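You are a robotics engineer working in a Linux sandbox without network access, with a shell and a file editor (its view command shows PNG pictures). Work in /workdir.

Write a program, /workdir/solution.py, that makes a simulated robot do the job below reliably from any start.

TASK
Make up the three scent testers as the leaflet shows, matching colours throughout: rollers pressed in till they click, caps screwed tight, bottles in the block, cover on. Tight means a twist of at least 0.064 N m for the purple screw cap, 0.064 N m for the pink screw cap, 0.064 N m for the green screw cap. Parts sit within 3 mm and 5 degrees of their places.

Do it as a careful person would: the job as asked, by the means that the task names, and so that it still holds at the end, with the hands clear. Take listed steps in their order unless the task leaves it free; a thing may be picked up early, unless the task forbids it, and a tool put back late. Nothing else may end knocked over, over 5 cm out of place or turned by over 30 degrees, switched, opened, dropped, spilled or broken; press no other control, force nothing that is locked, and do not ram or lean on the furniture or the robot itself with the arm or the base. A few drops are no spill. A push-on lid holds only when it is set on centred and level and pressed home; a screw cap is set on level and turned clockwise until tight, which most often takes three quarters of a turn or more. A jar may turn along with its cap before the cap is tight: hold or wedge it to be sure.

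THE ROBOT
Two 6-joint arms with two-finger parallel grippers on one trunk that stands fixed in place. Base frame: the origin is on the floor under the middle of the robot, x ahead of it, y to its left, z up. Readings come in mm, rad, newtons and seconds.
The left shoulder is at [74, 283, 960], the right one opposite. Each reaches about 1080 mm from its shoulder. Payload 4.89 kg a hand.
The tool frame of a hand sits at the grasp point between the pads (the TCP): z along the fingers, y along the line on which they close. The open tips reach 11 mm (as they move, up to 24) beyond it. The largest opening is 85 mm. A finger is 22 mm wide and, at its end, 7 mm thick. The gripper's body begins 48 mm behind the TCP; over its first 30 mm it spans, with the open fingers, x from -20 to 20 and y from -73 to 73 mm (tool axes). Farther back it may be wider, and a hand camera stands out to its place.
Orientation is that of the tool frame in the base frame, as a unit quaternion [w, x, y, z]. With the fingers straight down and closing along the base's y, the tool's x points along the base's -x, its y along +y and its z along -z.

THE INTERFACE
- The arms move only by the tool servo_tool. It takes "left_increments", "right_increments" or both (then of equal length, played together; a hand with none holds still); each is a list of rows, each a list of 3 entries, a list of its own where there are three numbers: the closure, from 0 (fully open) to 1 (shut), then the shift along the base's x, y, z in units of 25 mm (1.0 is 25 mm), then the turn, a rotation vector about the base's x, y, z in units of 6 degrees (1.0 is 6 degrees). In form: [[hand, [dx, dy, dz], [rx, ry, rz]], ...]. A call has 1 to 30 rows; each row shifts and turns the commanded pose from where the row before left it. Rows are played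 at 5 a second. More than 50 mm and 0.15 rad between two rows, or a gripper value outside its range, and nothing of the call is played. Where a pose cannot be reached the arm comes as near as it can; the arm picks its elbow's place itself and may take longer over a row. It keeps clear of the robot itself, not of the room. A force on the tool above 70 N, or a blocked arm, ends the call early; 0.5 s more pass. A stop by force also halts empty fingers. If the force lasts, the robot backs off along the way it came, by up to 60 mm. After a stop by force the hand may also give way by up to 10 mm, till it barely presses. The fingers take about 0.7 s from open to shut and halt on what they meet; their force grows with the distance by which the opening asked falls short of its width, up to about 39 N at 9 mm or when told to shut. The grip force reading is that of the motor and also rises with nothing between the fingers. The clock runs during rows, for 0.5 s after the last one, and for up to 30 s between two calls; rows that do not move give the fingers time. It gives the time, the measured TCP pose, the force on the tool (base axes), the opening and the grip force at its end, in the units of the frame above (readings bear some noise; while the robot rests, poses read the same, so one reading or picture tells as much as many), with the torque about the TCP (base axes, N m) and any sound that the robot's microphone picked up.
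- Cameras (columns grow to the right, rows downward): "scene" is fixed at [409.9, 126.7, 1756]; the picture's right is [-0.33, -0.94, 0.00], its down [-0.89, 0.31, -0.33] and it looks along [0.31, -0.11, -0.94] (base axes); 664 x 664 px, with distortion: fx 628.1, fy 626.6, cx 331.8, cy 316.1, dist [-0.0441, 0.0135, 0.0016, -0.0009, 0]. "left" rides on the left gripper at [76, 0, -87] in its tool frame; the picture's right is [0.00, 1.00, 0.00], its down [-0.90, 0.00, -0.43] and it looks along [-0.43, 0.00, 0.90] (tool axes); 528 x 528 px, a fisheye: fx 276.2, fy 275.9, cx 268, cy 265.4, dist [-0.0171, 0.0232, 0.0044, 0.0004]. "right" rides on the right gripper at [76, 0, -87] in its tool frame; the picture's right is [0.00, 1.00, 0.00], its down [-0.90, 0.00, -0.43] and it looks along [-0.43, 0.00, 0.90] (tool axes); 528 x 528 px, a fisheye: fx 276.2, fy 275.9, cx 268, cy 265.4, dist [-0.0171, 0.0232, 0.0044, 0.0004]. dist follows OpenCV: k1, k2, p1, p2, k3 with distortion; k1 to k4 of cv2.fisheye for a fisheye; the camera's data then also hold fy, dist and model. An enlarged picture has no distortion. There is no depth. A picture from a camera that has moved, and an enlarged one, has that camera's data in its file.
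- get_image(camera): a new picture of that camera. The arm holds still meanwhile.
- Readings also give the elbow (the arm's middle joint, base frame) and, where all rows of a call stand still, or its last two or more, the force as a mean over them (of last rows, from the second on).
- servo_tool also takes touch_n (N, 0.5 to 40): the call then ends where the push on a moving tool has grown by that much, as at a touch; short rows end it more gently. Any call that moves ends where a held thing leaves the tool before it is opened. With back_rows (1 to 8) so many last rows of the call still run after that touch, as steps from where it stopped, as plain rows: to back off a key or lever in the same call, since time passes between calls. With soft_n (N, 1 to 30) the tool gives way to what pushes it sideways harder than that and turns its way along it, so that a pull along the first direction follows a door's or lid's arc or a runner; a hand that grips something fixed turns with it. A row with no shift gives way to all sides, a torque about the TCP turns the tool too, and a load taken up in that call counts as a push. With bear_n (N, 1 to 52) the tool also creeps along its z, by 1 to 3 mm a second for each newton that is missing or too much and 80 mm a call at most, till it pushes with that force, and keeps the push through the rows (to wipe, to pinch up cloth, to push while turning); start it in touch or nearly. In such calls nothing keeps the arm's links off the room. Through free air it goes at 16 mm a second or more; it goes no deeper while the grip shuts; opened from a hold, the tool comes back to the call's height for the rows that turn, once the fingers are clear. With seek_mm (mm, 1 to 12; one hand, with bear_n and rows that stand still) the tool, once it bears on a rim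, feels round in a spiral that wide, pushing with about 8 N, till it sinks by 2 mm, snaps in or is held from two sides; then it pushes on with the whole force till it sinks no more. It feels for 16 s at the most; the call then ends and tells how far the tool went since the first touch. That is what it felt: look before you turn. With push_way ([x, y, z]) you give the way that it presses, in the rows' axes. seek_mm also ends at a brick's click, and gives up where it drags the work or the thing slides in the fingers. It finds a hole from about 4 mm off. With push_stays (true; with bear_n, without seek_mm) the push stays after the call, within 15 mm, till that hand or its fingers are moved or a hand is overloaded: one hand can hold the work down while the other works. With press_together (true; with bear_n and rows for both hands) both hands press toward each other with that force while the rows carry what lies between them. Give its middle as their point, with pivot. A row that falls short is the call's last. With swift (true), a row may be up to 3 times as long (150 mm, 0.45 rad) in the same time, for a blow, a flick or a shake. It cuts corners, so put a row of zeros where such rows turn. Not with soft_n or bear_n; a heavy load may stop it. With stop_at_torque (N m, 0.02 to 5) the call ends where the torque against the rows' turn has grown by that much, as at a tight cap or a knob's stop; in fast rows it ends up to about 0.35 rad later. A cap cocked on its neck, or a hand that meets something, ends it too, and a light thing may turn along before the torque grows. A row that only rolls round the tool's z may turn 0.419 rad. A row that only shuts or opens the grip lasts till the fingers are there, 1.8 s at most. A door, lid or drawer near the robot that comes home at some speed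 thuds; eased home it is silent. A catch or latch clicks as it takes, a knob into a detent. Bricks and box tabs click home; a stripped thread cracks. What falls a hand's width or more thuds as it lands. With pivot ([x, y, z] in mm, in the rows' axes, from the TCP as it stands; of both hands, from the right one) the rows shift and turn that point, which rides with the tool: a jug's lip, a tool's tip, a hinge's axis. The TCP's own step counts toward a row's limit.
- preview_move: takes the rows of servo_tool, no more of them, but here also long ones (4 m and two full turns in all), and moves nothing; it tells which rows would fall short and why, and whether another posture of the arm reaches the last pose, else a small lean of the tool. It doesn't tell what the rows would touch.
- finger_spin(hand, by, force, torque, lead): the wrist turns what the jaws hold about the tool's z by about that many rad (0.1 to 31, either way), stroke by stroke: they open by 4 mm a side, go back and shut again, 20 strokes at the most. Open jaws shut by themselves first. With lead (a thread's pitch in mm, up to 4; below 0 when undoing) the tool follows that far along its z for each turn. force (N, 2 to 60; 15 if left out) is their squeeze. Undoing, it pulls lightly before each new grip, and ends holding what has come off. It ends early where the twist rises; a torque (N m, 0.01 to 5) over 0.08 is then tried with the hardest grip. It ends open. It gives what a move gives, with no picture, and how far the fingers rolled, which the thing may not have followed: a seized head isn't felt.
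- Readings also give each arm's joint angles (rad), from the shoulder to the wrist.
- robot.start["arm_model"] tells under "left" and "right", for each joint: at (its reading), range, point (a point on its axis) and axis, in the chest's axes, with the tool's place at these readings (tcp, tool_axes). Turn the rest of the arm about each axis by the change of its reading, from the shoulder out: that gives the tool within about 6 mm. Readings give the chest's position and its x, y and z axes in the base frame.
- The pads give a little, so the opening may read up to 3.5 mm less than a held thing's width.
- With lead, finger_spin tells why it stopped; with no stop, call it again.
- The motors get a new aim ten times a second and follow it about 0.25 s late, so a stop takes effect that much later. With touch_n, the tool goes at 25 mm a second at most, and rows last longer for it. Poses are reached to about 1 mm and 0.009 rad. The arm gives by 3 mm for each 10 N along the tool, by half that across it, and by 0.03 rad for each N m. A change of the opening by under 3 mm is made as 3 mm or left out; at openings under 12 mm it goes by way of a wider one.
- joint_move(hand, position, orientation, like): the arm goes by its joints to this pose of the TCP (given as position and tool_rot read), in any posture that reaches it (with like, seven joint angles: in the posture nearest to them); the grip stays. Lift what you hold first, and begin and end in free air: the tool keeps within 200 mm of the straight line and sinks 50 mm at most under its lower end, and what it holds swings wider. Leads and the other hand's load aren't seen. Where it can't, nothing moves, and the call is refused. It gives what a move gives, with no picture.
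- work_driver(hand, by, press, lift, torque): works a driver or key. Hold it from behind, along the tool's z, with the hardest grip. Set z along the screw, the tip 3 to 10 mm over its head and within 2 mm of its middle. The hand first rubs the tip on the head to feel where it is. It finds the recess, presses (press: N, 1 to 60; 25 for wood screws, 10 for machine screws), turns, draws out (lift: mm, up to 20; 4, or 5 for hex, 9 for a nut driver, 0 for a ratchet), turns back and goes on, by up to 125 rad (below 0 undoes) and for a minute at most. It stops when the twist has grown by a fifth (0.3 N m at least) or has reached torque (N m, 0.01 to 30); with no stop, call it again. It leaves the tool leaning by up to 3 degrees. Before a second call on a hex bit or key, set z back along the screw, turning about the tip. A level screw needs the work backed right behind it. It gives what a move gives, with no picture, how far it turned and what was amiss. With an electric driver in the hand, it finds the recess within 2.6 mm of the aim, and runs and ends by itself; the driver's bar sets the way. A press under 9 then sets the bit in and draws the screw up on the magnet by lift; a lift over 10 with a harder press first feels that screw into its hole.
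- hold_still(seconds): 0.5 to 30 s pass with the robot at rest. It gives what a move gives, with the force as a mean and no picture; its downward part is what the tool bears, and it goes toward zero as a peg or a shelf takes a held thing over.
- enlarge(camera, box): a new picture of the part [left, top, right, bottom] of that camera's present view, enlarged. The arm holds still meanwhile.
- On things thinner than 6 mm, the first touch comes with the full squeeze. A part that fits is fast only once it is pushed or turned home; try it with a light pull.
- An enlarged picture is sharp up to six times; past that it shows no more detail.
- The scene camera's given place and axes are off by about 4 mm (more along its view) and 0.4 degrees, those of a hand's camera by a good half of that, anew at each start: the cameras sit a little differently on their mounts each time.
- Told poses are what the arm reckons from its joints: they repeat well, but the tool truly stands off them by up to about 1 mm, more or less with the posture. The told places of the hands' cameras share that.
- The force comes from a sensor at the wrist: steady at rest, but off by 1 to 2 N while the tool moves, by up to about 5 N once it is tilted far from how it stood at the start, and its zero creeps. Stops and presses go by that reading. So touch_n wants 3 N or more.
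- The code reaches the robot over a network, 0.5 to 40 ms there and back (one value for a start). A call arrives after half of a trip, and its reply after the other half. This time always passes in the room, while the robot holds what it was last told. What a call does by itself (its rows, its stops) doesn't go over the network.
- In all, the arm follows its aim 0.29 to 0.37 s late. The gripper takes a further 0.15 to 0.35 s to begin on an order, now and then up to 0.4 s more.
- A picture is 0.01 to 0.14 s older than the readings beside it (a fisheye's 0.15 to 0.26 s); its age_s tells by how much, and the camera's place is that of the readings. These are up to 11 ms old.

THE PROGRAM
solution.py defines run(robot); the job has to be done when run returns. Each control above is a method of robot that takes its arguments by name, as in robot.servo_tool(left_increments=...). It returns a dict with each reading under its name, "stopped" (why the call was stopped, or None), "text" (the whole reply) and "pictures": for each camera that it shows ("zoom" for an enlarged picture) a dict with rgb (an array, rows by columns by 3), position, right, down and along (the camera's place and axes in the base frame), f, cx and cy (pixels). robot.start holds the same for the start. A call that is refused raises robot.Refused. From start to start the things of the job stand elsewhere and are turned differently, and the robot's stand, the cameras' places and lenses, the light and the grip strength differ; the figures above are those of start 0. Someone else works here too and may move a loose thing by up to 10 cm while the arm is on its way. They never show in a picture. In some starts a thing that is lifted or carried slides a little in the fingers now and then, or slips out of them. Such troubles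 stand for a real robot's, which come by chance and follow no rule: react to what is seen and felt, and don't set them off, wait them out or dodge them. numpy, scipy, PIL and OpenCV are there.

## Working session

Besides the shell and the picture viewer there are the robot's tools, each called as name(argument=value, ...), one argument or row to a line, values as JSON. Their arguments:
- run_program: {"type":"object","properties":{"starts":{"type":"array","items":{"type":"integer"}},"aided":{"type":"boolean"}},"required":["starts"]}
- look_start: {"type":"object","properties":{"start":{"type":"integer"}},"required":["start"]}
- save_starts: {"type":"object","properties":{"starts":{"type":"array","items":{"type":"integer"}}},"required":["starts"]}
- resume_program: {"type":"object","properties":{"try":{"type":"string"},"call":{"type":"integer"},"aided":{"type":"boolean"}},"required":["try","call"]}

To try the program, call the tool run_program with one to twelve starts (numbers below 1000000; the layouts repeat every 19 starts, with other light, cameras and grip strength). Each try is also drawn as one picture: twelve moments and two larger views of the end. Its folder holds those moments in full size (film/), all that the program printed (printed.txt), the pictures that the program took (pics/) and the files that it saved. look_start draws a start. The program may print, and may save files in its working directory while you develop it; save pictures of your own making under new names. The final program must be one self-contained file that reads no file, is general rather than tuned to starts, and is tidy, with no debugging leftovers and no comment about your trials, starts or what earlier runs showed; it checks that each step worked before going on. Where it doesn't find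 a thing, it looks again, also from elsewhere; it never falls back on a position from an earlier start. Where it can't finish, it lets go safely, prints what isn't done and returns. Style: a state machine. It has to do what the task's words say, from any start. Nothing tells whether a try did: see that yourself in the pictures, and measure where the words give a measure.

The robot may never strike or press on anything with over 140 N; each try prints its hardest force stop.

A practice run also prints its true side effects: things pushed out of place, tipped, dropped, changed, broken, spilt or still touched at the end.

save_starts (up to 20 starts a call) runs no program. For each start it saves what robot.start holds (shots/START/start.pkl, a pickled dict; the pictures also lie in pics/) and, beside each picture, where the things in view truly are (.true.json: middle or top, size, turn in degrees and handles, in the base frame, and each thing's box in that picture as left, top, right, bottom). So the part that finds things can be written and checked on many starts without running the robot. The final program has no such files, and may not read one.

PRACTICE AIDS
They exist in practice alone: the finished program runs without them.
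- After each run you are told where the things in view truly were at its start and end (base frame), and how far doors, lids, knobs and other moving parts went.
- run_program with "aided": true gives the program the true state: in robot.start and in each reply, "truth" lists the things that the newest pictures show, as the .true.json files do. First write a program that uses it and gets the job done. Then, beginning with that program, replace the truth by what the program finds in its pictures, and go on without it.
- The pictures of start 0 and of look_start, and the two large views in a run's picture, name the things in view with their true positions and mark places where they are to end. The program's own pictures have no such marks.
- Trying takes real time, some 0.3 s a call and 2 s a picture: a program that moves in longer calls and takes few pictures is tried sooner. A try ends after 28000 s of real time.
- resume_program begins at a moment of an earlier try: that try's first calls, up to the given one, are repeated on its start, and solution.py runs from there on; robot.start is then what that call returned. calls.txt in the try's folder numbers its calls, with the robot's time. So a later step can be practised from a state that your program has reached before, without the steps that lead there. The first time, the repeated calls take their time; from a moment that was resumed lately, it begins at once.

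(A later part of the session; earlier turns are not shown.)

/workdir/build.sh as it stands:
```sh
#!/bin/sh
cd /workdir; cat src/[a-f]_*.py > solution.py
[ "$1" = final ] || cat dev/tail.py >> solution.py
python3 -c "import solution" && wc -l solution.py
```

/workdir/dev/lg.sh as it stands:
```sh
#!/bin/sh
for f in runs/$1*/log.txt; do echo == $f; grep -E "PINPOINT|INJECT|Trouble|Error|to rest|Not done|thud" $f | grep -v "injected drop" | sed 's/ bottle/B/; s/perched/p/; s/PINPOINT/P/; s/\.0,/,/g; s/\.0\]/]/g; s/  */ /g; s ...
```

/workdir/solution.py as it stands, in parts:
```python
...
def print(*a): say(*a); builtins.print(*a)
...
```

```bash
cd /workdir && ./build.sh && (echo "SEED=4; TIMES={'roller':1,'tester':1,'cap':1}; OFFS=[1.5,2.5,4,6]; HIGH=(30,44); SEATED=False"; cat dev/inject3.py) >> solution.py && cat src/f_job.py
```

```text
1936 solution.py


# ---------------------------------------------------------------------------------------------- the job

WIDE = (118, 20, 418, 320)                                      # the window of a hand's camera that looks straight down
FINGER_WINDOWS = (110, 280, 230, 400), (310, 280, 430, 400)
LOOKOUT_HEIGHT = 1020.0
# how far past the bench's edge the camera stands, the azimuth of its side of the hand, and its places along the bench
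SEARCH_ROUNDS = ((150, 90, (190, 420)), (110, 180, (130, 390)), (230, 110, (60, 290, 520)), (20, 180, (0, 230, 460)))
THREAD_ANGLE = 620 * DEG    # enough to run a cap down its thread
TIGHT = 0.064               # N m
# where to try round the place of a seat: x along the line on which the fingers close, y where a part may slide
PROBES = sorted((np.array([1.13 * i, 1.3 * (j + i % 2 / 2), 0]) for i in range(-2, 3) for j in range(-4, 4)),
                key=lambda aside: np.hypot(1.7 * aside[0], aside[1]))[:25]
ENTERED = {"bottle": 12.0, "roller": 3.5, "cap": 10.0, "cover": 9.0}   # a part this near its seat is past the rim
SETBACKS = 20               # how many are put up with


class Job:
    """The state machine. A state does one step, checks it and gives the next state; a failed check raises Trouble."""

    def __init__(self, robot):
        self.world, self.arms = World(), [Arm(robot, name) for name in SIDES]
        self.missing = set(self.world.things)   # to be looked for
        self.fast = set()                       # rollers clicked in, caps run down, bottles tightened, cover pressed
        self.strays = set()                     # round parts that may have come to rest in any pose
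        self.plan, self.origin, self.order, self.cramped = None, None, [], False
        self.setbacks, self.surprises, self.failed_ways = 0, Counter(), Counter()

    # ------------------------------------------------------------------ what the states share

    @property
    def holder(self):
        return next((arm for arm in self.arms if arm.load), None)

    def other(self, arm):
        return self.arms[arm is self.arms[0]]

    def travel(self, arm, goal):
        arm.follow(self.world.route(arm, goal, self.other(arm).balls()))

    def park(self, arm):
        if np.linalg.norm(arm.pose.p - arm.home.p) > 30:
            self.travel(arm, arm.home)

    def move(self, arm, goal):
        """Bring an arm to a pose through free air, with the other one out of its way."""
        self.park(self.other(arm))
        self.travel(arm, goal)

    def look(self, arm, place, radius, apart=()):
        """A close view of a place, without the known things that stand before it."""
        view = arm.look(place, radius)
        for thing in set(self.world.things) - {*self.missing, *apart}:
            if thing.pose and np.linalg.norm(thing.middle - view.camera.p) < np.linalg.norm(place - view.camera.p):
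                view.hide(thing.corners())
        return view

    def sight_block(self, arm, goal):
        """Go near a goal at the block and see exactly where the block stands."""
        block = self.world.block
        self.move(arm, self.world.vantage(arm, goal))
        if not trace_block(self.look(arm, block.middle + 15 * UP, 85, block.group()), block):
            raise Trouble("the block is not where it was")

    def sight_loose(self, arm, thing):
        """See exactly where a thing lies on the bench under the hand."""
        before, radius = thing.pose, 0.6 * max(thing.shape.size) + 15 + 8 * len(thing.riders)
        view = self.look(arm, thing.middle, radius, thing.group())
        if thing.kind == "cover":
            traces = (trace_cover(view, before @ Pose([along, 0, 0]), (4, 4, 0, 0, 0, 0.06))
                      for along in (0, 10, -10, 20, -20, 30, -30, 40, -40))
            found = next(filter(None, traces), None)
            thing.put(found or before)
        elif thing.kind == "rack":
            found = self.find_box(view, thing, thing.middle, 100)
        else:
            found = identify(view, [thing], thing.middle, tumbled=True, expected=True)
        if not found:
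            raise Trouble(f"the {thing} is not where it was")
        if thing.kind == "cap":
            if thing.pose.R[:, 2] @ before.R[:, 2] < 0:
                turn_over(thing)
            orient_cap([view], thing)

    def grasp(self, arm, goal, grip, thing):
        """Go round a thing with the open fingers and shut them on it."""
        if arm.approach(goal) and np.linalg.norm(arm.pose.p - goal.p) > 3:
            raise Trouble(f"the fingers met something on their way to the {thing}")
        arm.open_to(0)
        arm.grip, width = grip, arm.width
        if abs(width - grip.width) > 1.8:
            if thing.kind == "cap" and width < 0.7 * grip.width:
                thing.put(None)
            arm.open_to(grip.opening)
            raise Trouble(f"the fingers shut to {width:.0f} mm on the {thing}")

    def lower(self, arm, goal, depth):
        """Lower the load till it stands; if it lands on the rim of its seat, lift it and try a little to the side."""
        thing, axes = arm.load, turn(bearing(goal.R[:, 1]) * UP)
        touched, rims = arm.approach(goal.moved(UP * (depth + 2))), []
        for aside in (axes @ probe for probe in (PROBES if depth else PROBES[:1])):
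            if touched:
                clear = arm.pose.moved(UP * min(6, depth))
                arm.play(arm.steps([clear], 3) + [((goal.p + aside - clear.p) * [1, 1, 0], np.zeros(3))])
            touched = arm.feel(goal.moved(aside - 10 * UP), 2.6, 6)
            if depth and thing is self.world.cover and arm.pose.p[2] < goal.p[2] + 18:
                arm.play(arm.steps([arm.pose.moved(-22 * UP)], 2.6), touch_n=20)   # the cover is a push fit
            if not touched:
                break
            height = arm.pose.p[2] - goal.p[2]
            if height < min(ENTERED[thing.kind] if depth else 10, max(rims, default=np.inf) - 3.8):
                return
            rims.append(height)
        raise Trouble(f"the {thing} did not come to stand at its place")

    def let_go(self, arm, seat):
        thing = arm.load
        thing.put(seat_pose(seat), seat.base)
        arm.open_to(max(arm.width, arm.grip.width) + 8)
        arm.rise(max(seat.depth + 12, LIFT))

    # ------------------------------------------------------------------ finding things

    def survey(self):
        """Find the bench's edge and the leaflet from above."""
        views, x = [], 825 - 30 * (self.setbacks % 4)
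        for arm in self.arms:
            arm.follow([arm.pose.lifted_to(LOOKOUT_HEIGHT)])
        for arm, y in itertools.product(self.arms, (390, 130)):
            self.move(arm, Pose([x, y * arm.side, LOOKOUT_HEIGHT], tool(np.pi)))
            views.append(arm.view(WIDE))
        limits = find_limits(views)
        if not limits:
            raise Trouble("the bench's edge and the leaflet are not seen")
        self.world.set_limits(*limits)
        return self.calibrate

    def calibrate(self):
        """Learn how each camera sits on its hand, from the open fingers seen against the bench."""
        for arm in reversed(self.arms):
            best = 0.0
            for y in (400, 300, 500, 200):
                self.move(arm, Pose([self.world.edge + 10, y * arm.side, 950], tool(np.pi)))
                mount, share = camera_mount([arm.picture(window) for window in FINGER_WINDOWS])
                if share > max(best, 0.7):
                    arm.mount, best = mount, share
                if best >= 0.9:
                    break
        return self.choose

    def search(self):
        """Look over the bench from one place after another till nothing is missing."""
        world, self.order = self.world, []
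        for number, (depth, azimuth, places) in enumerate(SEARCH_ROUNDS):
            for arm, y in itertools.product(self.arms, places):
                if self.missing:
                    axes = tool(azimuth * DEG * arm.side)
                    place = [world.edge + depth, (y + 15 * (self.setbacks % 3)) * arm.side, LOOKOUT_HEIGHT]
                    lookout = Pose(place - CAMERA.p[0] * axes[:, 0], axes)
                    self.move(arm, within_reach(arm.side, coordinates(arm.side, lookout)))
                    self.scan(arm, tumbled=number > 0 or self.plan is not None)
            self.missing.discard(world.rack)
            if not self.missing or self.strays and world.block not in self.missing:
                return self.choose
        self.setbacks += 3   # a whole search in vain weighs more
        raise Trouble("not found: " + ", ".join(sorted(map(str, self.missing))))

    def find_box(self, view, thing, near, half):
        """Put the cover or the rack in place by its outline; tells whether it was seen."""
        def allowed(points):
            local = abs(self.world.block.pose.local(points))
            fitting = view.sample(cv2.blur(view.looks[look], (25, 25)), points)
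            return self.world.in_bounds(points) & ((local[..., 0] > 85) | (local[..., 1] > 45)) & (fitting > 0)

        look, image = ("bench", view.warmth) if thing.kind == "cover" else ("wood", -view.looks["wood"])
        pose, contrast = find_rectangle(view, image, thing.kind, near, half, allowed)
        if contrast > 0.76:
            thing.put(pose)
        return contrast > 0.76

    def check_bottles(self, view):
        """Doubt each bottle that should be in the block but whose colour does not show there."""
        company = self.world.block.group()
        for bottle in set(company).intersection(self.world.bottles.values()):
            if view.agreement(bottle.group(), company).get(bottle.colour, 0) < -0.5:
                bottle.put(None)
                self.missing.add(bottle)
                self.strays.add(bottle)

    def scan(self, arm, tumbled):
        """Look for the missing things in a wide view, and closely at each likely place."""
        world, block, view = self.world, self.world.block, arm.view(WIDE)
        for guess in block_guesses(view):
            if block in self.missing and world.in_bounds(guess.p):
                close = self.look(arm, guess.p + 30 * UP, 100, block.group())
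                block.put(guess)
                settle(close, block, 0.12)
                if trace_block(close, block):
                    self.missing.remove(block)
                    self.check_bottles(close)
        if block in self.missing:
            return
        for thing in self.missing & {world.cover, world.rack}:
            if self.find_box(view, thing, view.on_level(view.centre, BENCH), 250):
                self.missing.remove(thing)
        for colour in COLOURS:
            kin = [thing for thing in world.things if thing.colour == colour and thing.base is None]
            for pixel in view.blobs(colour, 8):
                place = view.on_level(pixel, BENCH + 12)
                for thing in set(world.things) - {world.cover, world.rack, *self.missing}:
                    if thing.pose:
                        view.hide(thing.corners())
                if self.missing.intersection(kin) and world.in_bounds(place) and view.shows(place):
                    close = self.look(arm, place, 70 if tumbled else 45)
                    found = identify(close, kin, place, tumbled)
                    self.missing.discard(found)
                    if found and found.kind == "cap":
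                        orient_cap([close], found)

    def look_round(self, place, masks):
        """Views of a place from several sides, in which some convex bodies are disregarded."""
        views = []
        for arm, pose in self.world.viewpoints(self.arms, place):
            arm.open_to(OPEN)
            self.move(arm, pose)
            views.append(arm.look(place, 105))
            for points in masks:
                views[-1].hide(points)
        return views

    def inspect(self):
        """See whether a stray part has come to rest on its seat, or on or against something else."""
        world, thing = self.world, self.strays.pop()
        seat, before = world.seat(thing), thing.pose
        company = [other for other in world.things if other.pose and other not in {*self.missing, *thing.group()}]
        alike = [points for other in company for look, points in other.pieces() if look == thing.colour]
        supports = [thing] * (thing not in self.missing) + [world.block, world.rack, world.cover]
        for place in [upright(support.middle).at(35 * UP) for support in supports if support.pose]:
            views, seated = self.look_round(place, [world.block.pose.at(NAME_PLATE), *alike]), 0
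            if len(views) < 2:
                continue
            free = pinpoint(views, thing, place, company)
            if seat.base in world.block.group():
                with in_thought([thing, seat.base]):
                    thing.put(seat_pose(seat), seat.base)
                    seated = evidence(views, thing)
            if seated > 0.85 * free:
                thing.put(seat_pose(seat), seat.base)
            if thing.base or free and thing.perched:
                self.missing.discard(thing)
                break
            thing.put(before)
            if free:
                break
        return self.choose

    # ------------------------------------------------------------------ deciding

    def choose(self):
        """Decide what comes next."""
        world = self.world
        if world.leaflet is None:
            return self.survey
        if self.holder:
            if self.missing:
                return self.set_aside
            return self.tighten if self.plan.grip == TOP_GRIP and self.plan.thing not in self.fast else self.deliver
        if self.strays and world.block not in self.missing:
            return self.inspect
        if self.missing:
            return self.search
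        for thing in world.things:
            if thing.pose and thing.perched:
                return self.adopt(world.relay_plans(self.arms, thing), thing)
        if not self.order and not world.cover.base:
            return self.arrange
        for thing in world.things:
            if thing.base and thing not in self.fast:
                if thing.kind != "bottle":
                    return partial(self.screw if thing.kind == "cap" else self.press, thing)
                if thing.grips is GRIPS["tester"]:
                    return self.adopt([plan for plan in world.direct_plans(self.arms, thing)
                                       if world.station(plan.arm, self.other(plan.arm), thing)], thing)
        return self.finish if world.cover.base else self.next_part

    def adopt(self, plans, thing):
        if not plans:
            raise Trouble(f"there is no way to handle the {thing}")
        self.plan = max(plans, key=lambda plan: plan.score - 3 * self.failed_ways[plan[1:4]])
        return self.fetch

    def arrange(self):
        """Settle the order of the parts; first shift the block, if the hands would not get at it where it stands."""
        world = self.world
        order, worst = world.rehearse(self.arms)
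        self.cramped = worst < 4
        plans = self.cramped and world.shift_plans(self.arms, world.block, lambda: world.rehearse(self.arms, 5)[1] >= 5)
        if plans:
            return self.adopt(plans, world.block)
        self.order = order
        return self.choose

    def next_part(self):
        """Plan to bring the next part to its seat, by way of another place or after making room if need be."""
        world, loose = self.world, [thing for thing in self.order if thing.base is None]
        if self.cramped:   # with one more part out of the way, there may be room to shift the block
            self.order = []
        for thing in loose:
            urgent = thing.kind in ("roller", "cap") and world.boxed_in(self.arms, thing)
            plans = urgent and world.relay_plans(self.arms, thing)
            if plans:
                return self.adopt(plans, thing)
        for thing in (thing for thing in loose if thing.kind == loose[0].kind):
            for planner in (world.direct_plans, world.relay_plans, world.room_plans):
                plans = planner(self.arms, thing)
                if plans:
                    return self.adopt(plans, thing)
        return self.adopt([], loose[0])

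    # ------------------------------------------------------------------ handling

    def fetch(self):
        """Take up the part of the plan, after a last look at it."""
        _, arm, thing, grip, spin, _ = self.plan
        hold = grip_pose(thing.kind, grip)
        planned = spun(thing.pose, spin) @ hold
        arm.open_to(grip.opening)
        if thing in self.world.block.group():
            self.sight_block(arm, planned)
            self.move(arm, (spun(thing.pose, spin) @ hold).backed(HOVER))
        else:
            self.move(arm, planned.backed(HOVER))
            if not thing.perched:
                self.sight_loose(arm, thing)
        goal = spun(thing.pose, spin) @ hold
        if np.linalg.norm(goal.p - planned.p) > 7 or np.linalg.norm(turn_between(planned.R, goal.R)) > 12 * DEG:
            self.surprises[thing] += 1
            if self.surprises[thing] % 4 == 0:
                raise Trouble(f"the {thing} keeps lying otherwise than thought")
            return self.choose
        arm.follow([goal.backed(HOVER - 4)])
        self.grasp(arm, goal, grip, thing)
        self.origin, rise = thing.pose.p, self.world.seat(thing).depth + 12 if thing.base else LIFT
        thing.put(Pose(arm.pose.at(arm.pose.local(goal.p) * [1, 0, 1]), arm.pose.R) @ hold.inverse(), arm)
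        arm.follow([arm.pose.moved(rise * UP)])
        return self.choose

    def deliver(self):
        """Put the load on its seat."""
        world, (_, arm, thing, grip, _, seat) = self.world, self.plan
        score, spin = world.best_placing(arm, thing, grip, seat)
        if score == -np.inf:
            raise Trouble(f"the place for the {thing} is out of reach")
        if seat.base:
            self.sight_block(arm, spun(seat_pose(seat), spin) @ thing.offset.inverse())
        if seat.base and thing is world.cover:
            view = arm.look(thing.pose.at(UP * thing.shape.size[2]), 110)
            thing.put(trace_cover(view, thing.pose, (1, 1, 3, 0, 0, 0.01)) or thing.pose, arm)
        goal = spun(seat_pose(seat), spin) @ thing.offset.inverse()
        self.move(arm, goal.moved(UP * (seat.depth + 14)))
        try:
            self.lower(arm, goal, seat.depth)
        finally:
            if seat.base and thing is world.cover and not arm.load:   # it has slid down over the testers by itself
                thing.put(seat_pose(seat), seat.base)
        self.let_go(arm, seat)
        return self.choose

    def set_aside(self):
        """Plan to put the load on a free place of the bench, near where it came from."""
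        _, arm, thing, grip, _, _ = self.plan
        for pose in self.world.rests(thing, [self.plan], self.origin + 40 * heading(2.4 * self.setbacks)):
            if self.world.best_placing(arm, thing, grip, Seat(None, pose, 0))[0] > 0:
                self.plan = self.plan._replace(seat=Seat(None, pose, 0))
                return self.deliver
        raise Trouble(f"there is no place for the {thing}")

    def press(self, thing):
        """Press a roller in till it clicks, or the cover home, with the tips of the shut fingers."""
        arm, axes = self.world.pressing(self.arms, thing)
        tips, roller = UP * (thing.shape.size[2] + tip_reach(0)), thing.kind == "roller"
        arm.open_to(0)
        if roller:
            self.sight_block(arm, Pose(thing.pose.at(tips), axes))
        goal = Pose(thing.pose.at(tips), axes)
        self.move(arm, goal.moved(20 * UP))
        arm.sounds.clear()
        if arm.approach(goal.moved(-7 * UP)):
            for force in (30, 50) if roller else (48,):
                if not arm.sounds:
                    arm.bear(force)
        proud = arm.pose.p[2] - goal.p[2]
        arm.rise(LIFT)
        if proud < -5.5:
            thing.put(None)
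            raise Trouble(f"the {thing} is not on its seat")
        if proud > 1.5 and not arm.sounds:
            raise Trouble(f"the {thing} did not go home")
        self.fast.add(thing)
        if roller:
            thing.put(thing.base.pose.moved(ROLLER_SEAT * UP), thing.base)
        return self.choose

    def screw(self, cap):
        """Run a cap down its thread, stroke by stroke, as far as it goes before the bottle turns along."""
        world, bottle, grip = self.world, cap.base, TOP_GRIP
        arm = max(self.arms, key=lambda arm: len(world.stroke(arm, bottle, CAP_REST)))
        turned = 0.0
        arm.open_to(grip.opening)
        while turned < THREAD_ANGLE:
            poses = world.stroke(arm, bottle, cap.offset.p[2])
            if len(poses) < 6:
                raise Trouble(f"there is no room to turn the {cap}")
            if not turned:
                self.sight_block(arm, poses[0])
                poses = world.stroke(arm, bottle, cap.offset.p[2])
            self.move(arm, poses[0].backed(30))
            self.grasp(arm, poses[0], grip, cap)
            height, count = arm.pose.p[2], len(poses) - 1
            step = np.zeros(3), -UP * STROKE_STEP * count / (count // 2)
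            stopped = arm.play([step] * (count // 2) + [STILL], bear_n=4)
            level = np.clip(cap.offset.p[2] + arm.pose.p[2] - height, CAP_HOME, CAP_REST)
            cap.put(bottle.pose.moved(level * UP), bottle)
            turned += count * STROKE_STEP
            arm.open_to(grip.opening)
            arm.follow([arm.pose.backed(30)])
            if stopped:
                raise Trouble(f"the {cap} could not be turned: {stopped}")
        if cap.offset.p[2] > CAP_REST - 2:
            raise Trouble(f"the {cap} did not take the thread")
        self.fast.add(cap)
        bottle.grips = GRIPS["tester"]
        return self.choose

    def tighten(self):
        """Twist the cap of the tester in the hand tight, while the other hand holds its bottle."""
        arm, bottle = self.plan.arm, self.plan.thing
        helper = self.other(arm)
        station = self.world.station(arm, helper, bottle)
        if not station:
            raise Trouble(f"there is no room to hold the {bottle}")
        hold, (start, end) = station
        self.move(arm, start)
        helper.open_to(BODY_GRIP.opening)
        self.travel(helper, hold.backed(70))
        try:
            self.grasp(helper, hold, BODY_GRIP, bottle)
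            for _ in range(6):
                if self.twist(arm, end):
                    self.fast.add(bottle)
                    return self.choose
                arm.open_to(TOP_GRIP.opening)
                arm.follow([Pose(arm.pose.p, start.R)])
                arm.open_to(0)
            raise Trouble(f"the cap of the {bottle} does not get tight")
        finally:
            arm.open_to(0)
            helper.open_to(BODY_GRIP.opening)
            helper.follow([hold.backed(70)])

    def twist(self, arm, end):
        """Turn clockwise toward a pose till the cap resists well beyond what counts as tight; tells whether it did."""
        arm.play([STILL] * 3)
        slack, twists = arm.twist, [0.0]
        while turn_between(arm.pose.R, end.R)[2] < -3 * DEG:
            arm.play([(np.zeros(3), -UP * (2.2 if max(twists) > 0.03 else 6) * DEG), STILL, STILL])
            twists.append(arm.twist - slack)
            if twists[-1] > 3 * TIGHT or sum(twist > 1.5 * TIGHT for twist in twists) > 11:
                return True
        return False

    # ------------------------------------------------------------------ ending

    def recover(self):
        """After trouble: draw the hands clear and doubt the places of all that lies loose."""
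        world = self.world
        if self.plan:
            self.failed_ways[self.plan[1:4]] += 1
            if self.plan.thing.colour and not self.plan.thing.base:
                self.strays.add(self.plan.thing)
        for arm in self.arms:
            if not arm.load and arm.width > 3 and arm.closure == 1:
                arm.open_to(min(arm.width + 8, OPEN))
            if arm.pose.p[2] < 900:
                arm.play(arm.steps([arm.pose.moved(UP * (35 + 50 * (arm.load is world.cover)))], 5), touch_n=15)
        if not world.cover.base or self.holder:
            self.missing.update(thing for thing in world.things if thing.base is None)
        return self.choose

    def finish(self):
        for arm in self.arms:
            self.park(arm)

    def give_up(self):
        """Set down what is held and leave the hands clear."""
        if self.holder:
            self.set_aside()()
        return self.finish

    def undone(self):
        return [str(thing) for thing in self.world.things
                if thing.kind not in ("block", "rack") and not (isinstance(thing.base, Thing) and thing in self.fast)]


def run(robot):
    job = Job(robot)
    state = job.survey
    while state:
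        try:
            state = state()
        except Exception as trouble:   # a failed check, a refused call or a picture that made no sense
            print(f"{type(trouble).__name__}: {trouble}")
            job.setbacks += 1
            state = job.recover if job.setbacks < SETBACKS else job.give_up if job.setbacks < SETBACKS + 3 else None
    print("Not done: " + ", ".join(job.undone()) if job.undone() else "The three testers are made up.")
```

run_program(
  starts=[52],
  aided=true,
)

```text
start 52: the program ran to its end; ended at 1877 s after 1039 calls; force stops 0; side effects: none; picture: runs/042_start52/film.png
truly, at the start (base frame, mm): tester block middle [824.0, -66.0, 765.0], turned 108.0 degrees; purple tester bottle middle [733.0, 116.0, 779.0], turned 173.0 degrees; pink tester bottle middle [842.0, 261.0, 779.0], turned 64.0 degrees; green tester bottle middle [740.0, 260.0, 779.0], turned 143.0 degrees; clear cover middle [825.0, 121.0, 789.0], turned -123.0 degrees; purple roller middle [691.0, -176.0, 757.0], turned 95.0 degrees; purple screw cap middle [770.0, -274.0, 761.0], turned 48.0 degrees; pink roller middle [703.0, -108.0, 757.0], turned 14.0 degrees; pink screw cap middle [734.0, -439.0, 761.0], turned 179.0 degrees; green roller middle [680.0, -302.0, 757.0], turned 87.0 degrees; green screw cap middle [731.0, -359.0, 761.0], turned -57.0 degrees; roller rack middle [850.0, -290.0, 756.0], turned -90.0 degrees
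truly, at the end (base frame, mm): tester block middle [826.0, -67.0, 765.0], turned 108.0 degrees; purple tester bottle middle [839.0, -107.0, 787.0], turned 51.0 degrees; pink tester bottle middle [826.0, -66.0, 787.0], turned 31.0 degrees; green tester bottle middle [813.0, -26.0, 787.0], turned 119.0 degrees; clear cover middle [827.0, -67.0, 805.0], turned -72.0 degrees; purple roller middle [839.0, -107.0, 820.0], turned -103.0 degrees; purple screw cap middle [839.0, -107.0, 820.0], turned -86.0 degrees; pink roller middle [826.0, -66.0, 820.0], turned 53.0 degrees; pink screw cap middle [826.0, -66.0, 820.0], turned 49.0 degrees; green roller middle [813.0, -26.0, 820.0], turned -105.0 degrees; green screw cap middle [813.0, -26.0, 820.0], turned -175.0 degrees
truly, parts that move: spray button slides from 0 (shut) to 4 (open) mm: -0 at the start, -0 to -0 on the way, -0 at the end
Trouble: the fingers shut to 0 mm on the green roller
The three testers are made up.
```

```bash
cd /workdir && dev/lg.sh 042 30; awk 'length>120' src/*.py; ./build.sh final; python3 -m pyflakes solution.py 2>/dev/null | head
```

```text
== runs/042_start52/log.txt
#116 Trouble: the fingers shut to 0 mm on the green roller
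#148 P green roller 498 p False [ 715.7 -223. 756.4] tilt 99 yaw 76 truth ([716, -223, 757], 94, 49.0) [0.66, 0.71, 0.63]
#163 INJECT green roller roller [-54.2 22.2 55.7]
#200 P green roller 266 p True [ 822.1 -124.4 791.7] tilt 7 yaw -138 truth ([821, -124, 792], 0, -73.0) [0.58, 0.7, 0.67]
#203 FETCH green roller right 20 45 
#251 FETCH pink roller left 84 44 
#283 INJECT pink roller roller [-195.7 58. 24.9]
#318 P pink roller 605 p False [ 815.3 -281.1 757.2] tilt 96 yaw 153 truth ([815, -281, 757], 94, -114.0) [0.78, 0.87, 0.85]
#363 INJECT purple roller roller [-67.3 26. 36.7]
#398 P purple roller 422 p False [ 782.3 -140.7 756.5] tilt 98 yaw -82 truth ([782, -141, 757], 94, -171.0) [0.78, 0.56, 0.82]
#447 INJECT green cap cap [-187.9 45.9 21.2]
#479 P green cap 1913 p True [ 839.4 -260. 776.1] tilt 1 yaw -30 truth ([839, -259, 778], 0, -72.0) [0.78, 0.72, 0.75]
#482 FETCH green cap right 0 48 
#574 INJECT greenB tester [37.3 3.7 42.6]
#605 P greenB 1850 p False [767.6 45.3 761.7] tilt 89 yaw -16 truth ([768, 45, 763], 90, 74.0) [0.8, -0.12, 0.83]
#608 FETCH cover left 0 25 
#626 FETCH greenB left -120 14 43 
#680 INJECT pink cap cap [-207.6 55.6 25.4]
#710 P pink cap 1887 p True [ 834.8 -281.7 778.4] tilt 2 yaw -143 truth ([835, -282, 778], 0, -73.0) [0.81, 0.78, 0.61]
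#713 FETCH pink cap right 0 50 
#806 INJECT pinkB tester [-2.4 0.8 41.3]
#835 P pinkB 2770 p True [832.2 -67.2 788.4] tilt 11 yaw 176 truth ([825, -66, 787], 0, 31.0) [0.71, 0.5, 0.57]
#835 P seat 3070
#851 INJECT purple cap cap [-247.1 63.3 21.9]
#880 P purple cap 1604 p True [ 840.4 -321.2 777.6] tilt 4 yaw -128 truth ([840, -321, 778], 0, -79.0) [0.53, 0.67, 0.64]
#883 FETCH purple cap right 0 49 
#976 INJECT purpleB tester [-43.5 0.1 41.7]
#1004 P purpleB 2538 p True [ 844.3 -106.6 787.7] tilt 10 yaw 180 truth ([838, -107, 787], 0, 51.0) [0.61, 0.36, 0.45]
#1004 P seat 3160
1812 solution.py
```

```bash
cd /workdir && cp solution.py dev/final_043.py && rm -rf dev/src_043 && cp -r src dev/src_043 && python3 - <<'E'
import ast,re
s=open('solution.py').read(); t=ast.parse(s)
names=set()
for n in ast.walk(t):
    if isinstance(n,(ast.FunctionDef,ast.ClassDef)): names.add(n.name)
for n in t.body:
    if isinstance(n,ast.Assign):
        for x in ast.walk(n):
            if isinstance(x,ast.Name) and isinstance(x.ctx,ast.Store): names.add(x.id)
    if isinstance(n,(ast.Import,ast.ImportFrom)):
        for a in n.names: names.add(a.asname or a.name)
print([n for n in names if len(re.findall(r'\b'+re.escape(n)+r'\b',s))<2])
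E
grep -n -i -E "truth|debug|open\(|start [0-9]|trial|try [0-9]" solution.py | head; head -40 solution.py
```

```text
['__str__', '__matmul__']
512:                trial = x + np.eye(6)[axis] * sign * scale * steps[axis]
513:                score = judge(trial)
516:                x, best = trial, score
"""Make up three scent testers: bottles into the block, rollers pressed in, caps screwed tight, cover on.

Lengths are in mm, angles in rad and places in the robot's base frame unless said otherwise.
A part's own frame has its origin at its foot and z upward, as the part stands when assembled.
"""
import itertools
from collections import Counter, namedtuple
from contextlib import contextmanager
from functools import cached_property, lru_cache, partial

import cv2
import numpy as np
from scipy.optimize import least_squares
from scipy.spatial.distance import cdist
from scipy.spatial.transform import Rotation

DEG = np.pi / 180
UP = np.array([0.0, 0.0, 1.0])
BENCH = 750.0                           # height of the bench top
COLOURS = ("purple", "pink", "green")   # in the order of the block's holes


class Trouble(Exception):
    """A step did not go as it should."""


# ---------------------------------------------------------------------------------------------- geometry

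def unit(v):
    return np.asarray(v, float) / max(np.linalg.norm(v), 1e-12)


def heading(angle):
    return np.array([np.cos(angle), np.sin(angle), 0.0])


def bearing(v):
    return np.arctan2(v[1], v[0])
```

run_program(
  starts=[110,111,112,113,114,115,116,117,118,119],
)

```text
start 110: the program ran to its end; ended at 915 s after 475 calls; force stops 0; side effects: none; picture: runs/043_start110/film.png
truly, at the start (base frame, mm): tester block middle [795.0, 24.0, 765.0], turned 172.0 degrees; purple tester bottle middle [829.0, 117.0, 779.0], turned 21.0 degrees; pink tester bottle middle [771.0, 291.0, 779.0], turned -152.0 degrees; green tester bottle middle [744.0, -57.0, 779.0], turned -133.0 degrees; clear cover middle [872.0, 302.0, 789.0], turned 117.0 degrees; purple roller middle [763.0, -162.0, 757.0], turned -109.0 degrees; purple screw cap middle [811.0, -205.0, 761.0], turned 55.0 degrees; pink roller middle [785.0, 225.0, 757.0], turned 14.0 degrees; pink screw cap middle [899.0, -39.0, 761.0], turned -1.0 degrees; green roller middle [845.0, -137.0, 757.0], turned 130.0 degrees; green screw cap middle [836.0, -65.0, 761.0], turned 89.0 degrees; roller rack middle [900.0, -140.0, 756.0], turned -90.0 degrees
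truly, at the end (base frame, mm): tester block middle [797.0, 24.0, 765.0], turned 172.0 degrees; purple tester bottle middle [839.0, 18.0, 787.0], turned -116.0 degrees; pink tester bottle middle [797.0, 24.0, 787.0], turned 58.0 degrees; green tester bottle middle [756.0, 30.0, 787.0], turned 97.0 degrees; clear cover middle [798.0, 24.0, 805.0], turned 172.0 degrees; purple roller middle [839.0, 18.0, 820.0], turned 148.0 degrees; purple screw cap middle [839.0, 18.0, 820.0], turned -32.0 degrees; pink roller middle [797.0, 24.0, 820.0], turned -43.0 degrees; pink screw cap middle [797.0, 24.0, 820.0], turned -141.0 degrees; green roller middle [756.0, 30.0, 820.0], turned -54.0 degrees; green screw cap middle [756.0, 30.0, 820.0], turned -153.0 degrees
The three testers are made up.

start 111: the program ran to its end; ended at 924 s after 624 calls; force stops 0; side effects: none; picture: runs/043_start111/film.png
truly, at the start (base frame, mm): tester block middle [695.0, 33.0, 765.0], turned 39.0 degrees; purple tester bottle middle [630.0, 136.0, 779.0], turned 150.0 degrees; pink tester bottle middle [668.0, 255.0, 779.0], turned 80.0 degrees; green tester bottle middle [587.0, -13.0, 779.0], turned 172.0 degrees; clear cover middle [697.0, 365.0, 789.0], turned -98.0 degrees; purple roller middle [599.0, -67.0, 757.0], turned 143.0 degrees; purple screw cap middle [736.0, 173.0, 761.0], turned -126.0 degrees; pink roller middle [801.0, -185.0, 757.0], turned 21.0 degrees; pink screw cap middle [640.0, -135.0, 761.0], turned -32.0 degrees; green roller middle [589.0, -165.0, 757.0], turned -137.0 degrees; green screw cap middle [700.0, -244.0, 761.0], turned 82.0 degrees; roller rack middle [750.0, -140.0, 756.0], turned -90.0 degrees; leaflet middle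 [884.0, 60.0, 870.0], turned -90.0 degrees; record card middle [948.0, 314.0, 751.0], turned -88.0 degrees; paper straw middle [960.0, 478.0, 756.0], turned 176.0 degrees; instruction card middle [984.0, 463.0, 752.0], turned -90.0 degrees
truly, at the end (base frame, mm): tester block middle [694.0, 33.0, 765.0], turned 39.0 degrees; purple tester bottle middle [662.0, 7.0, 787.0], turned 140.0 degrees; pink tester bottle middle [693.0, 33.0, 787.0], turned 7.0 degrees; green tester bottle middle [726.0, 59.0, 787.0], turned 171.0 degrees; clear cover middle [612.0, 379.0, 789.0], turned -97.0 degrees; purple roller middle [599.0, -67.0, 757.0], turned 143.0 degrees; purple screw cap middle [736.0, 173.0, 761.0], turned -126.0 degrees; pink roller middle [801.0, -185.0, 757.0], turned 21.0 degrees; pink screw cap middle [640.0, -135.0, 761.0], turned -32.0 degrees; green roller middle [727.0, 59.0, 821.0], turned -84.0 degrees; green screw cap middle [700.0, -244.0, 761.0], turned 82.0 degrees
Trouble: the bench's edge and the leaflet are not seen
Trouble: the bench's edge and the leaflet are not seen
Trouble: the block is not where it was
Trouble: the block is not where it was
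Trouble: the block is not where it was
Trouble: the block is not where it was
Trouble: the block is not where it was
Trouble: the block is not where it was
Trouble: the block is not where it was
Trouble: the block is not where it was
Trouble: the block is not where it was
Trouble: the block is not where it was
Trouble: the block is not where it was
Trouble: the block is not where it was
Trouble: the block is not where it was
Trouble: the block is not where it was
Trouble: the block is not where it was
Trouble: the block is not where it was
Trouble: the block is not where it was
Trouble: the block is not where it was
Not done: cover, purple bottle, pink bottle, green bottle, purple roller, pink roller, green roller, purple cap, pink cap, green cap

start 112: the program ran to its end; ended at 1013 s after 544 calls; force stops 0; side effects: none; picture: runs/043_start112/film.png
truly, at the start (base frame, mm): tester block middle [800.0, -72.0, 765.0], turned -94.0 degrees; purple tester bottle middle [660.0, 1.0, 779.0], turned -19.0 degrees; pink tester bottle middle [647.0, 292.0, 779.0], turned 155.0 degrees; green tester bottle middle [744.0, -232.0, 779.0], turned -5.0 degrees; clear cover middle [801.0, 259.0, 789.0], turned -121.0 degrees; purple roller middle [712.0, -103.0, 757.0], turned -25.0 degrees; purple screw cap middle [701.0, -388.0, 761.0], turned 52.0 degrees; pink roller middle [718.0, 13.0, 757.0], turned -89.0 degrees; pink screw cap middle [658.0, -150.0, 761.0], turned 141.0 degrees; green roller middle [752.0, -395.0, 757.0], turned -30.0 degrees; green screw cap middle [738.0, -183.0, 761.0], turned 5.0 degrees; roller rack middle [800.0, -240.0, 756.0], turned -90.0 degrees
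truly, at the end (base frame, mm): tester block middle [803.0, -76.0, 765.0], turned -94.0 degrees; purple tester bottle middle [806.0, -34.0, 787.0], turned -147.0 degrees; pink tester bottle middle [803.0, -76.0, 787.0], turned -25.0 degrees; green tester bottle middle [800.0, -117.0, 787.0], turned -132.0 degrees; clear cover middle [802.0, -76.0, 805.0], turned -93.0 degrees; purple roller middle [806.0, -34.0, 820.0], turned 131.0 degrees; purple screw cap middle [806.0, -34.0, 820.0], turned 159.0 degrees; pink roller middle [803.0, -76.0, 820.0], turned -95.0 degrees; pink screw cap middle [803.0, -76.0, 820.0], turned -44.0 degrees; green roller middle [800.0, -117.0, 820.0], turned 145.0 degrees; green screw cap middle [800.0, -117.0, 820.0], turned -53.0 degrees
truly, parts that move: spray button slides from 0 (shut) to 4 (open) mm: -0 at the start, -0 to -0 on the way, -0 at the end
Trouble: the pink roller is not where it was
The three testers are made up.

start 113: the program ran to its end; ended at 899 s after 492 calls; force stops 0; side effects: none; picture: runs/043_start113/film.png
truly, at the start (base frame, mm): tester block middle [728.0, 83.0, 765.0], turned -56.0 degrees; purple tester bottle middle [743.0, 198.0, 779.0], turned 34.0 degrees; pink tester bottle middle [776.0, 268.0, 779.0], turned 69.0 degrees; green tester bottle middle [835.0, 95.0, 779.0], turned 100.0 degrees; clear cover middle [845.0, 217.0, 789.0], turned -91.0 degrees; purple roller middle [832.0, -1.0, 757.0], turned 74.0 degrees; purple screw cap middle [724.0, -208.0, 761.0], turned 132.0 degrees; pink roller middle [696.0, -74.0, 757.0], turned 97.0 degrees; pink screw cap middle [740.0, -68.0, 761.0], turned -57.0 degrees; green roller middle [833.0, -240.0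, 757.0], turned 41.0 degrees; green screw cap middle [789.0, -293.0, 761.0], turned 149.0 degrees; roller rack middle [850.0, -140.0, 756.0], turned -90.0 degrees
truly, at the end (base frame, mm): tester block middle [726.0, 82.0, 765.0], turned -57.0 degrees; purple tester bottle middle [703.0, 117.0, 787.0], turned -94.0 degrees; pink tester bottle middle [727.0, 81.0, 787.0], turned -77.0 degrees; green tester bottle middle [749.0, 46.0, 787.0], turned 15.0 degrees; clear cover middle [728.0, 81.0, 805.0], turned -57.0 degrees; purple screw cap middle [703.0, 117.0, 820.0], turned -137.0 degrees; pink roller middle [727.0, 81.0, 820.0], turned 66.0 degrees; pink screw cap middle [727.0, 81.0, 820.0], turned 174.0 degrees; green roller middle [749.0, 46.0, 820.0], turned 160.0 degrees; green screw cap middle [749.0, 46.0, 820.0], turned 79.0 degrees
truly, parts that move: spray button slides from 0 (shut) to 4 (open) mm: -0 at the start, -0 to -0 on the way, -0 at the end
Trouble: the green cap is not where it was
The three testers are made up.

start 114: the program ran to its end; ended at 918 s after 501 calls; force stops 0; side effects: none; picture: runs/043_start114/film.png
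truly, at the start (base frame, mm): tester block middle [768.0, 46.0, 765.0], turned 59.0 degrees; purple tester bottle middle [671.0, 389.0, 779.0], turned -87.0 degrees; pink tester bottle middle [785.0, 154.0, 779.0], turned -106.0 degrees; green tester bottle middle [658.0, 206.0, 779.0], turned -92.0 degrees; clear cover middle [801.0, 406.0, 789.0], turned 117.0 degrees; purple roller middle [729.0, -212.0, 757.0], turned -8.0 degrees; purple screw cap middle [666.0, -214.0, 761.0], turned 5.0 degrees; pink roller middle [658.0, -169.0, 757.0], turned 93.0 degrees; pink screw cap middle [718.0, -128.0, 761.0], turned 33.0 degrees; green roller middle [693.0, -73.0, 757.0], turned -172.0 degrees; green screw cap middle [717.0, 219.0, 761.0], turned 112.0 degrees; roller rack middle [800.0, -140.0, 756.0], turned -90.0 degrees
truly, at the end (base frame, mm): tester block middle [768.0, 45.0, 765.0], turned 59.0 degrees; purple tester bottle middle [747.0, 9.0, 787.0], turned 119.0 degrees; pink tester bottle middle [768.0, 45.0, 787.0], turned 138.0 degrees; green tester bottle middle [789.0, 81.0, 787.0], turned 125.0 degrees; clear cover middle [769.0, 45.0, 805.0], turned -121.0 degrees; purple roller middle [747.0, 9.0, 820.0], turned 169.0 degrees; purple screw cap middle [747.0, 9.0, 820.0], turned -35.0 degrees; pink roller middle [768.0, 45.0, 820.0], turned 153.0 degrees; pink screw cap middle [768.0, 45.0, 820.0], turned -77.0 degrees; green roller middle [789.0, 81.0, 820.0], turned -37.0 degrees; green screw cap middle [789.0, 81.0, 820.0], turned 128.0 degrees
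The three testers are made up.

start 115: the program ran to its end; ended at 984 s after 513 calls; force stops 0; side effects: none; picture: runs/043_start115/film.png
truly, at the start (base frame, mm): tester block middle [824.0, 46.0, 765.0], turned -169.0 degrees; purple tester bottle middle [760.0, 145.0, 779.0], turned -144.0 degrees; pink tester bottle middle [862.0, 382.0, 779.0], turned 124.0 degrees; green tester bottle middle [762.0, -135.0, 779.0], turned -83.0 degrees; clear cover middle [789.0, 268.0, 789.0], turned -109.0 degrees; purple roller middle [803.0, -124.0, 757.0], turned -172.0 degrees; purple screw cap middle [794.0, -344.0, 761.0], turned -146.0 degrees; pink roller middle [878.0, -362.0, 757.0], turned -9.0 degrees; pink screw cap middle [813.0, -287.0, 761.0], turned -70.0 degrees; green roller middle [848.0, -98.0, 757.0], turned 167.0 degrees; green screw cap middle [881.0, -45.0, 761.0], turned 37.0 degrees; roller rack middle [900.0, -190.0, 756.0], turned -90.0 degrees
truly, at the end (base frame, mm): tester block middle [825.0, 47.0, 765.0], turned -169.0 degrees; purple tester bottle middle [867.0, 55.0, 787.0], turned 45.0 degrees; pink tester bottle middle [825.0, 47.0, 787.0], turned -14.0 degrees; green tester bottle middle [784.0, 40.0, 787.0], turned 157.0 degrees; clear cover middle [826.0, 47.0, 805.0], turned -170.0 degrees; purple roller middle [867.0, 55.0, 820.0], turned -25.0 degrees; purple screw cap middle [867.0, 55.0, 820.0], turned -27.0 degrees; pink roller middle [825.0, 47.0, 820.0], turned 179.0 degrees; pink screw cap middle [825.0, 47.0, 820.0], turned -114.0 degrees; green roller middle [784.0, 40.0, 820.0], turned 153.0 degrees; green screw cap middle [784.0, 40.0, 820.0], turned -96.0 degrees
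Trouble: the right arm finds no way
The three testers are made up.

start 116: the program ran to its end; ended at 884 s after 480 calls; force stops 0; side effects: none; picture: runs/043_start116/film.png
truly, at the start (base frame, mm): tester block middle [705.0, -81.0, 765.0], turned -74.0 degrees; purple tester bottle middle [855.0, -53.0, 779.0], turned 41.0 degrees; pink tester bottle middle [844.0, -167.0, 779.0], turned 92.0 degrees; green tester bottle middle [767.0, 156.0, 779.0], turned 41.0 degrees; clear cover middle [835.0, 223.0, 789.0], turned -94.0 degrees; purple roller middle [697.0, -345.0, 757.0], turned -171.0 degrees; purple screw cap middle [738.0, -277.0, 761.0], turned -156.0 degrees; pink roller middle [805.0, -5.0, 757.0], turned -6.0 degrees; pink screw cap middle [743.0, -392.0, 761.0], turned 111.0 degrees; green roller middle [799.0, -187.0, 757.0], turned -9.0 degrees; green screw cap middle [855.0, -404.0, 761.0], turned -95.0 degrees
truly, at the end (base frame, mm): tester block middle [704.0, -83.0, 765.0], turned -74.0 degrees; purple tester bottle middle [693.0, -43.0, 787.0], turned -88.0 degrees; pink tester bottle middle [704.0, -83.0, 787.0], turned -62.0 degrees; green tester bottle middle [715.0, -124.0, 787.0], turned -98.0 degrees; clear cover middle [705.0, -84.0, 805.0], turned -74.0 degrees; purple roller middle [693.0, -43.0, 820.0], turned 27.0 degrees; purple screw cap middle [693.0, -43.0, 820.0], turned 143.0 degrees; pink roller middle [704.0, -83.0, 820.0], turned 170.0 degrees; pink screw cap middle [704.0, -83.0, 820.0], turned 167.0 degrees; green roller middle [715.0, -124.0, 820.0], turned 179.0 degrees; green screw cap middle [715.0, -124.0, 820.0], turned 5.0 degrees
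truly, parts that move: spray button slides from 0 (shut) to 4 (open) mm: -0 at the start, -0 to -0 on the way, -0 at the end
The three testers are made up.

start 117: the program ran to its end; ended at 1039 s after 577 calls; force stops 0; side effects: none; picture: runs/043_start117/film.png
truly, at the start (base frame, mm): tester block middle [753.0, 74.0, 765.0], turned -99.0 degrees; purple tester bottle middle [781.0, 182.0, 779.0], turned -116.0 degrees; pink tester bottle middle [837.0, 134.0, 779.0], turned -169.0 degrees; green tester bottle middle [699.0, 286.0, 779.0], turned 94.0 degrees; clear cover middle [831.0, 373.0, 789.0], turned 94.0 degrees; purple roller middle [842.0, -22.0, 757.0], turned 169.0 degrees; purple screw cap middle [777.0, -182.0, 761.0], turned 161.0 degrees; pink roller middle [851.0, -249.0, 757.0], turned -153.0 degrees; pink screw cap middle [786.0, -86.0, 761.0], turned 102.0 degrees; green roller middle [703.0, -183.0, 757.0], turned 16.0 degrees; green screw cap middle [768.0, 255.0, 761.0], turned -87.0 degrees; roller rack middle [850.0, -140.0, 756.0], turned -90.0 degrees
truly, at the end (base frame, mm): tester block middle [755.0, 73.0, 765.0], turned -99.0 degrees; purple tester bottle middle [761.0, 114.0, 787.0], turned 126.0 degrees; pink tester bottle middle [755.0, 73.0, 787.0], turned 26.0 degrees; green tester bottle middle [748.0, 32.0, 787.0], turned -75.0 degrees; clear cover middle [755.0, 72.0, 805.0], turned -99.0 degrees; purple roller middle [761.0, 114.0, 820.0], turned -26.0 degrees; purple screw cap middle [761.0, 114.0, 820.0], turned -155.0 degrees; pink roller middle [755.0, 73.0, 820.0], turned 145.0 degrees; pink screw cap middle [755.0, 73.0, 820.0], turned -45.0 degrees; green roller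 middle [748.0, 32.0, 820.0], turned 123.0 degrees; green screw cap middle [748.0, 32.0, 820.0], turned -38.0 degrees
truly, parts that move: spray button slides from 0 (shut) to 4 (open) mm: -0 at the start, -0 to -0 on the way, -0 at the end
Trouble: the pink roller is not where it was
Trouble: the pink bottle slipped out of the fingers
The three testers are made up.

start 118: the program ran to its end; ended at 1151 s after 638 calls; force stops 0; side effects: ts pink roller on the floor; picture: runs/043_start118/film.png
truly, at the start (base frame, mm): tester block middle [879.0, -42.0, 765.0], turned -101.0 degrees; purple tester bottle middle [712.0, -171.0, 779.0], turned -52.0 degrees; pink tester bottle middle [854.0, 280.0, 779.0], turned -35.0 degrees; green tester bottle middle [810.0, 226.0, 779.0], turned 177.0 degrees; clear cover middle [926.0, 290.0, 789.0], turned -89.0 degrees; purple roller middle [818.0, 78.0, 757.0], turned -160.0 degrees; purple screw cap middle [771.0, -316.0, 761.0], turned -135.0 degrees; pink roller middle [850.0, -278.0, 757.0], turned 79.0 degrees; pink screw cap middle [804.0, -159.0, 761.0], turned -28.0 degrees; green roller middle [884.0, -147.0, 757.0], turned 119.0 degrees; green screw cap middle [797.0, -63.0, 761.0], turned 111.0 degrees; roller rack middle [900.0, -240.0, 756.0], turned -90.0 degrees
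truly, at the end (base frame, mm): tester block middle [858.0, -43.0, 765.0], turned -77.0 degrees; purple tester bottle middle [848.0, -1.0, 787.0], turned -43.0 degrees; pink tester bottle middle [859.0, -43.0, 787.0], turned 64.0 degrees; green tester bottle middle [867.0, -84.0, 787.0], turned -132.0 degrees; clear cover middle [926.0, 290.0, 789.0], turned -89.0 degrees; purple roller middle [818.0, 78.0, 757.0], turned -160.0 degrees; purple screw cap middle [771.0, -316.0, 761.0], turned -135.0 degrees; pink roller middle [229.0, 407.0, 7.0], turned -16.0 degrees; pink screw cap middle [804.0, -159.0, 761.0], turned -28.0 degrees; green roller middle [884.0, -147.0, 757.0], turned 119.0 degrees; green screw cap middle [797.0, -63.0, 761.0], turned 111.0 degrees
Trouble: the pink roller slipped out of the fingers
Trouble: not found: pink roller
Trouble: not found: pink roller
Trouble: not found: pink roller
Trouble: not found: pink roller
Trouble: not found: pink roller
Not done: cover, purple bottle, pink bottle, green bottle, purple roller, pink roller, green roller, purple cap, pink cap, green cap

start 119: the program ran to its end; ended at 909 s after 490 calls; force stops 0; side effects: none; picture: runs/043_start119/film.png
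truly, at the start (base frame, mm): tester block middle [688.0, -32.0, 765.0], turned -123.0 degrees; purple tester bottle middle [697.0, 225.0, 779.0], turned -170.0 degrees; pink tester bottle middle [647.0, 220.0, 779.0], turned 48.0 degrees; green tester bottle middle [789.0, -81.0, 779.0], turned 39.0 degrees; clear cover middle [830.0, 219.0, 789.0], turned -21.0 degrees; purple roller middle [673.0, -297.0, 757.0], turned 73.0 degrees; purple screw cap middle [670.0, -217.0, 761.0], turned -117.0 degrees; pink roller middle [763.0, -367.0, 757.0], turned -145.0 degrees; pink screw cap middle [713.0, -143.0, 761.0], turned -150.0 degrees; green roller middle [638.0, -388.0, 757.0], turned -41.0 degrees; green screw cap middle [826.0, -379.0, 761.0], turned 47.0 degrees; roller rack middle [800.0, -240.0, 756.0], turned -90.0 degrees
truly, at the end (base frame, mm): tester block middle [690.0, -30.0, 765.0], turned -123.0 degrees; purple tester bottle middle [713.0, 6.0, 787.0], turned 92.0 degrees; pink tester bottle middle [690.0, -30.0, 787.0], turned -103.0 degrees; green tester bottle middle [667.0, -66.0, 787.0], turned -94.0 degrees; clear cover middle [691.0, -30.0, 805.0], turned 58.0 degrees; purple roller middle [713.0, 6.0, 820.0], turned -174.0 degrees; purple screw cap middle [713.0, 6.0, 820.0], turned 129.0 degrees; pink roller middle [690.0, -30.0, 820.0], turned 172.0 degrees; pink screw cap middle [690.0, -30.0, 820.0], turned 91.0 degrees; green roller middle [667.0, -66.0, 820.0], turned 178.0 degrees; green screw cap middle [667.0, -66.0, 820.0], turned -28.0 degrees
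truly, parts that move: spray button slides from 0 (shut) to 4 (open) mm: -0 at the start, -0 to -0 on the way, -0 at the end
The three testers are made up.
```

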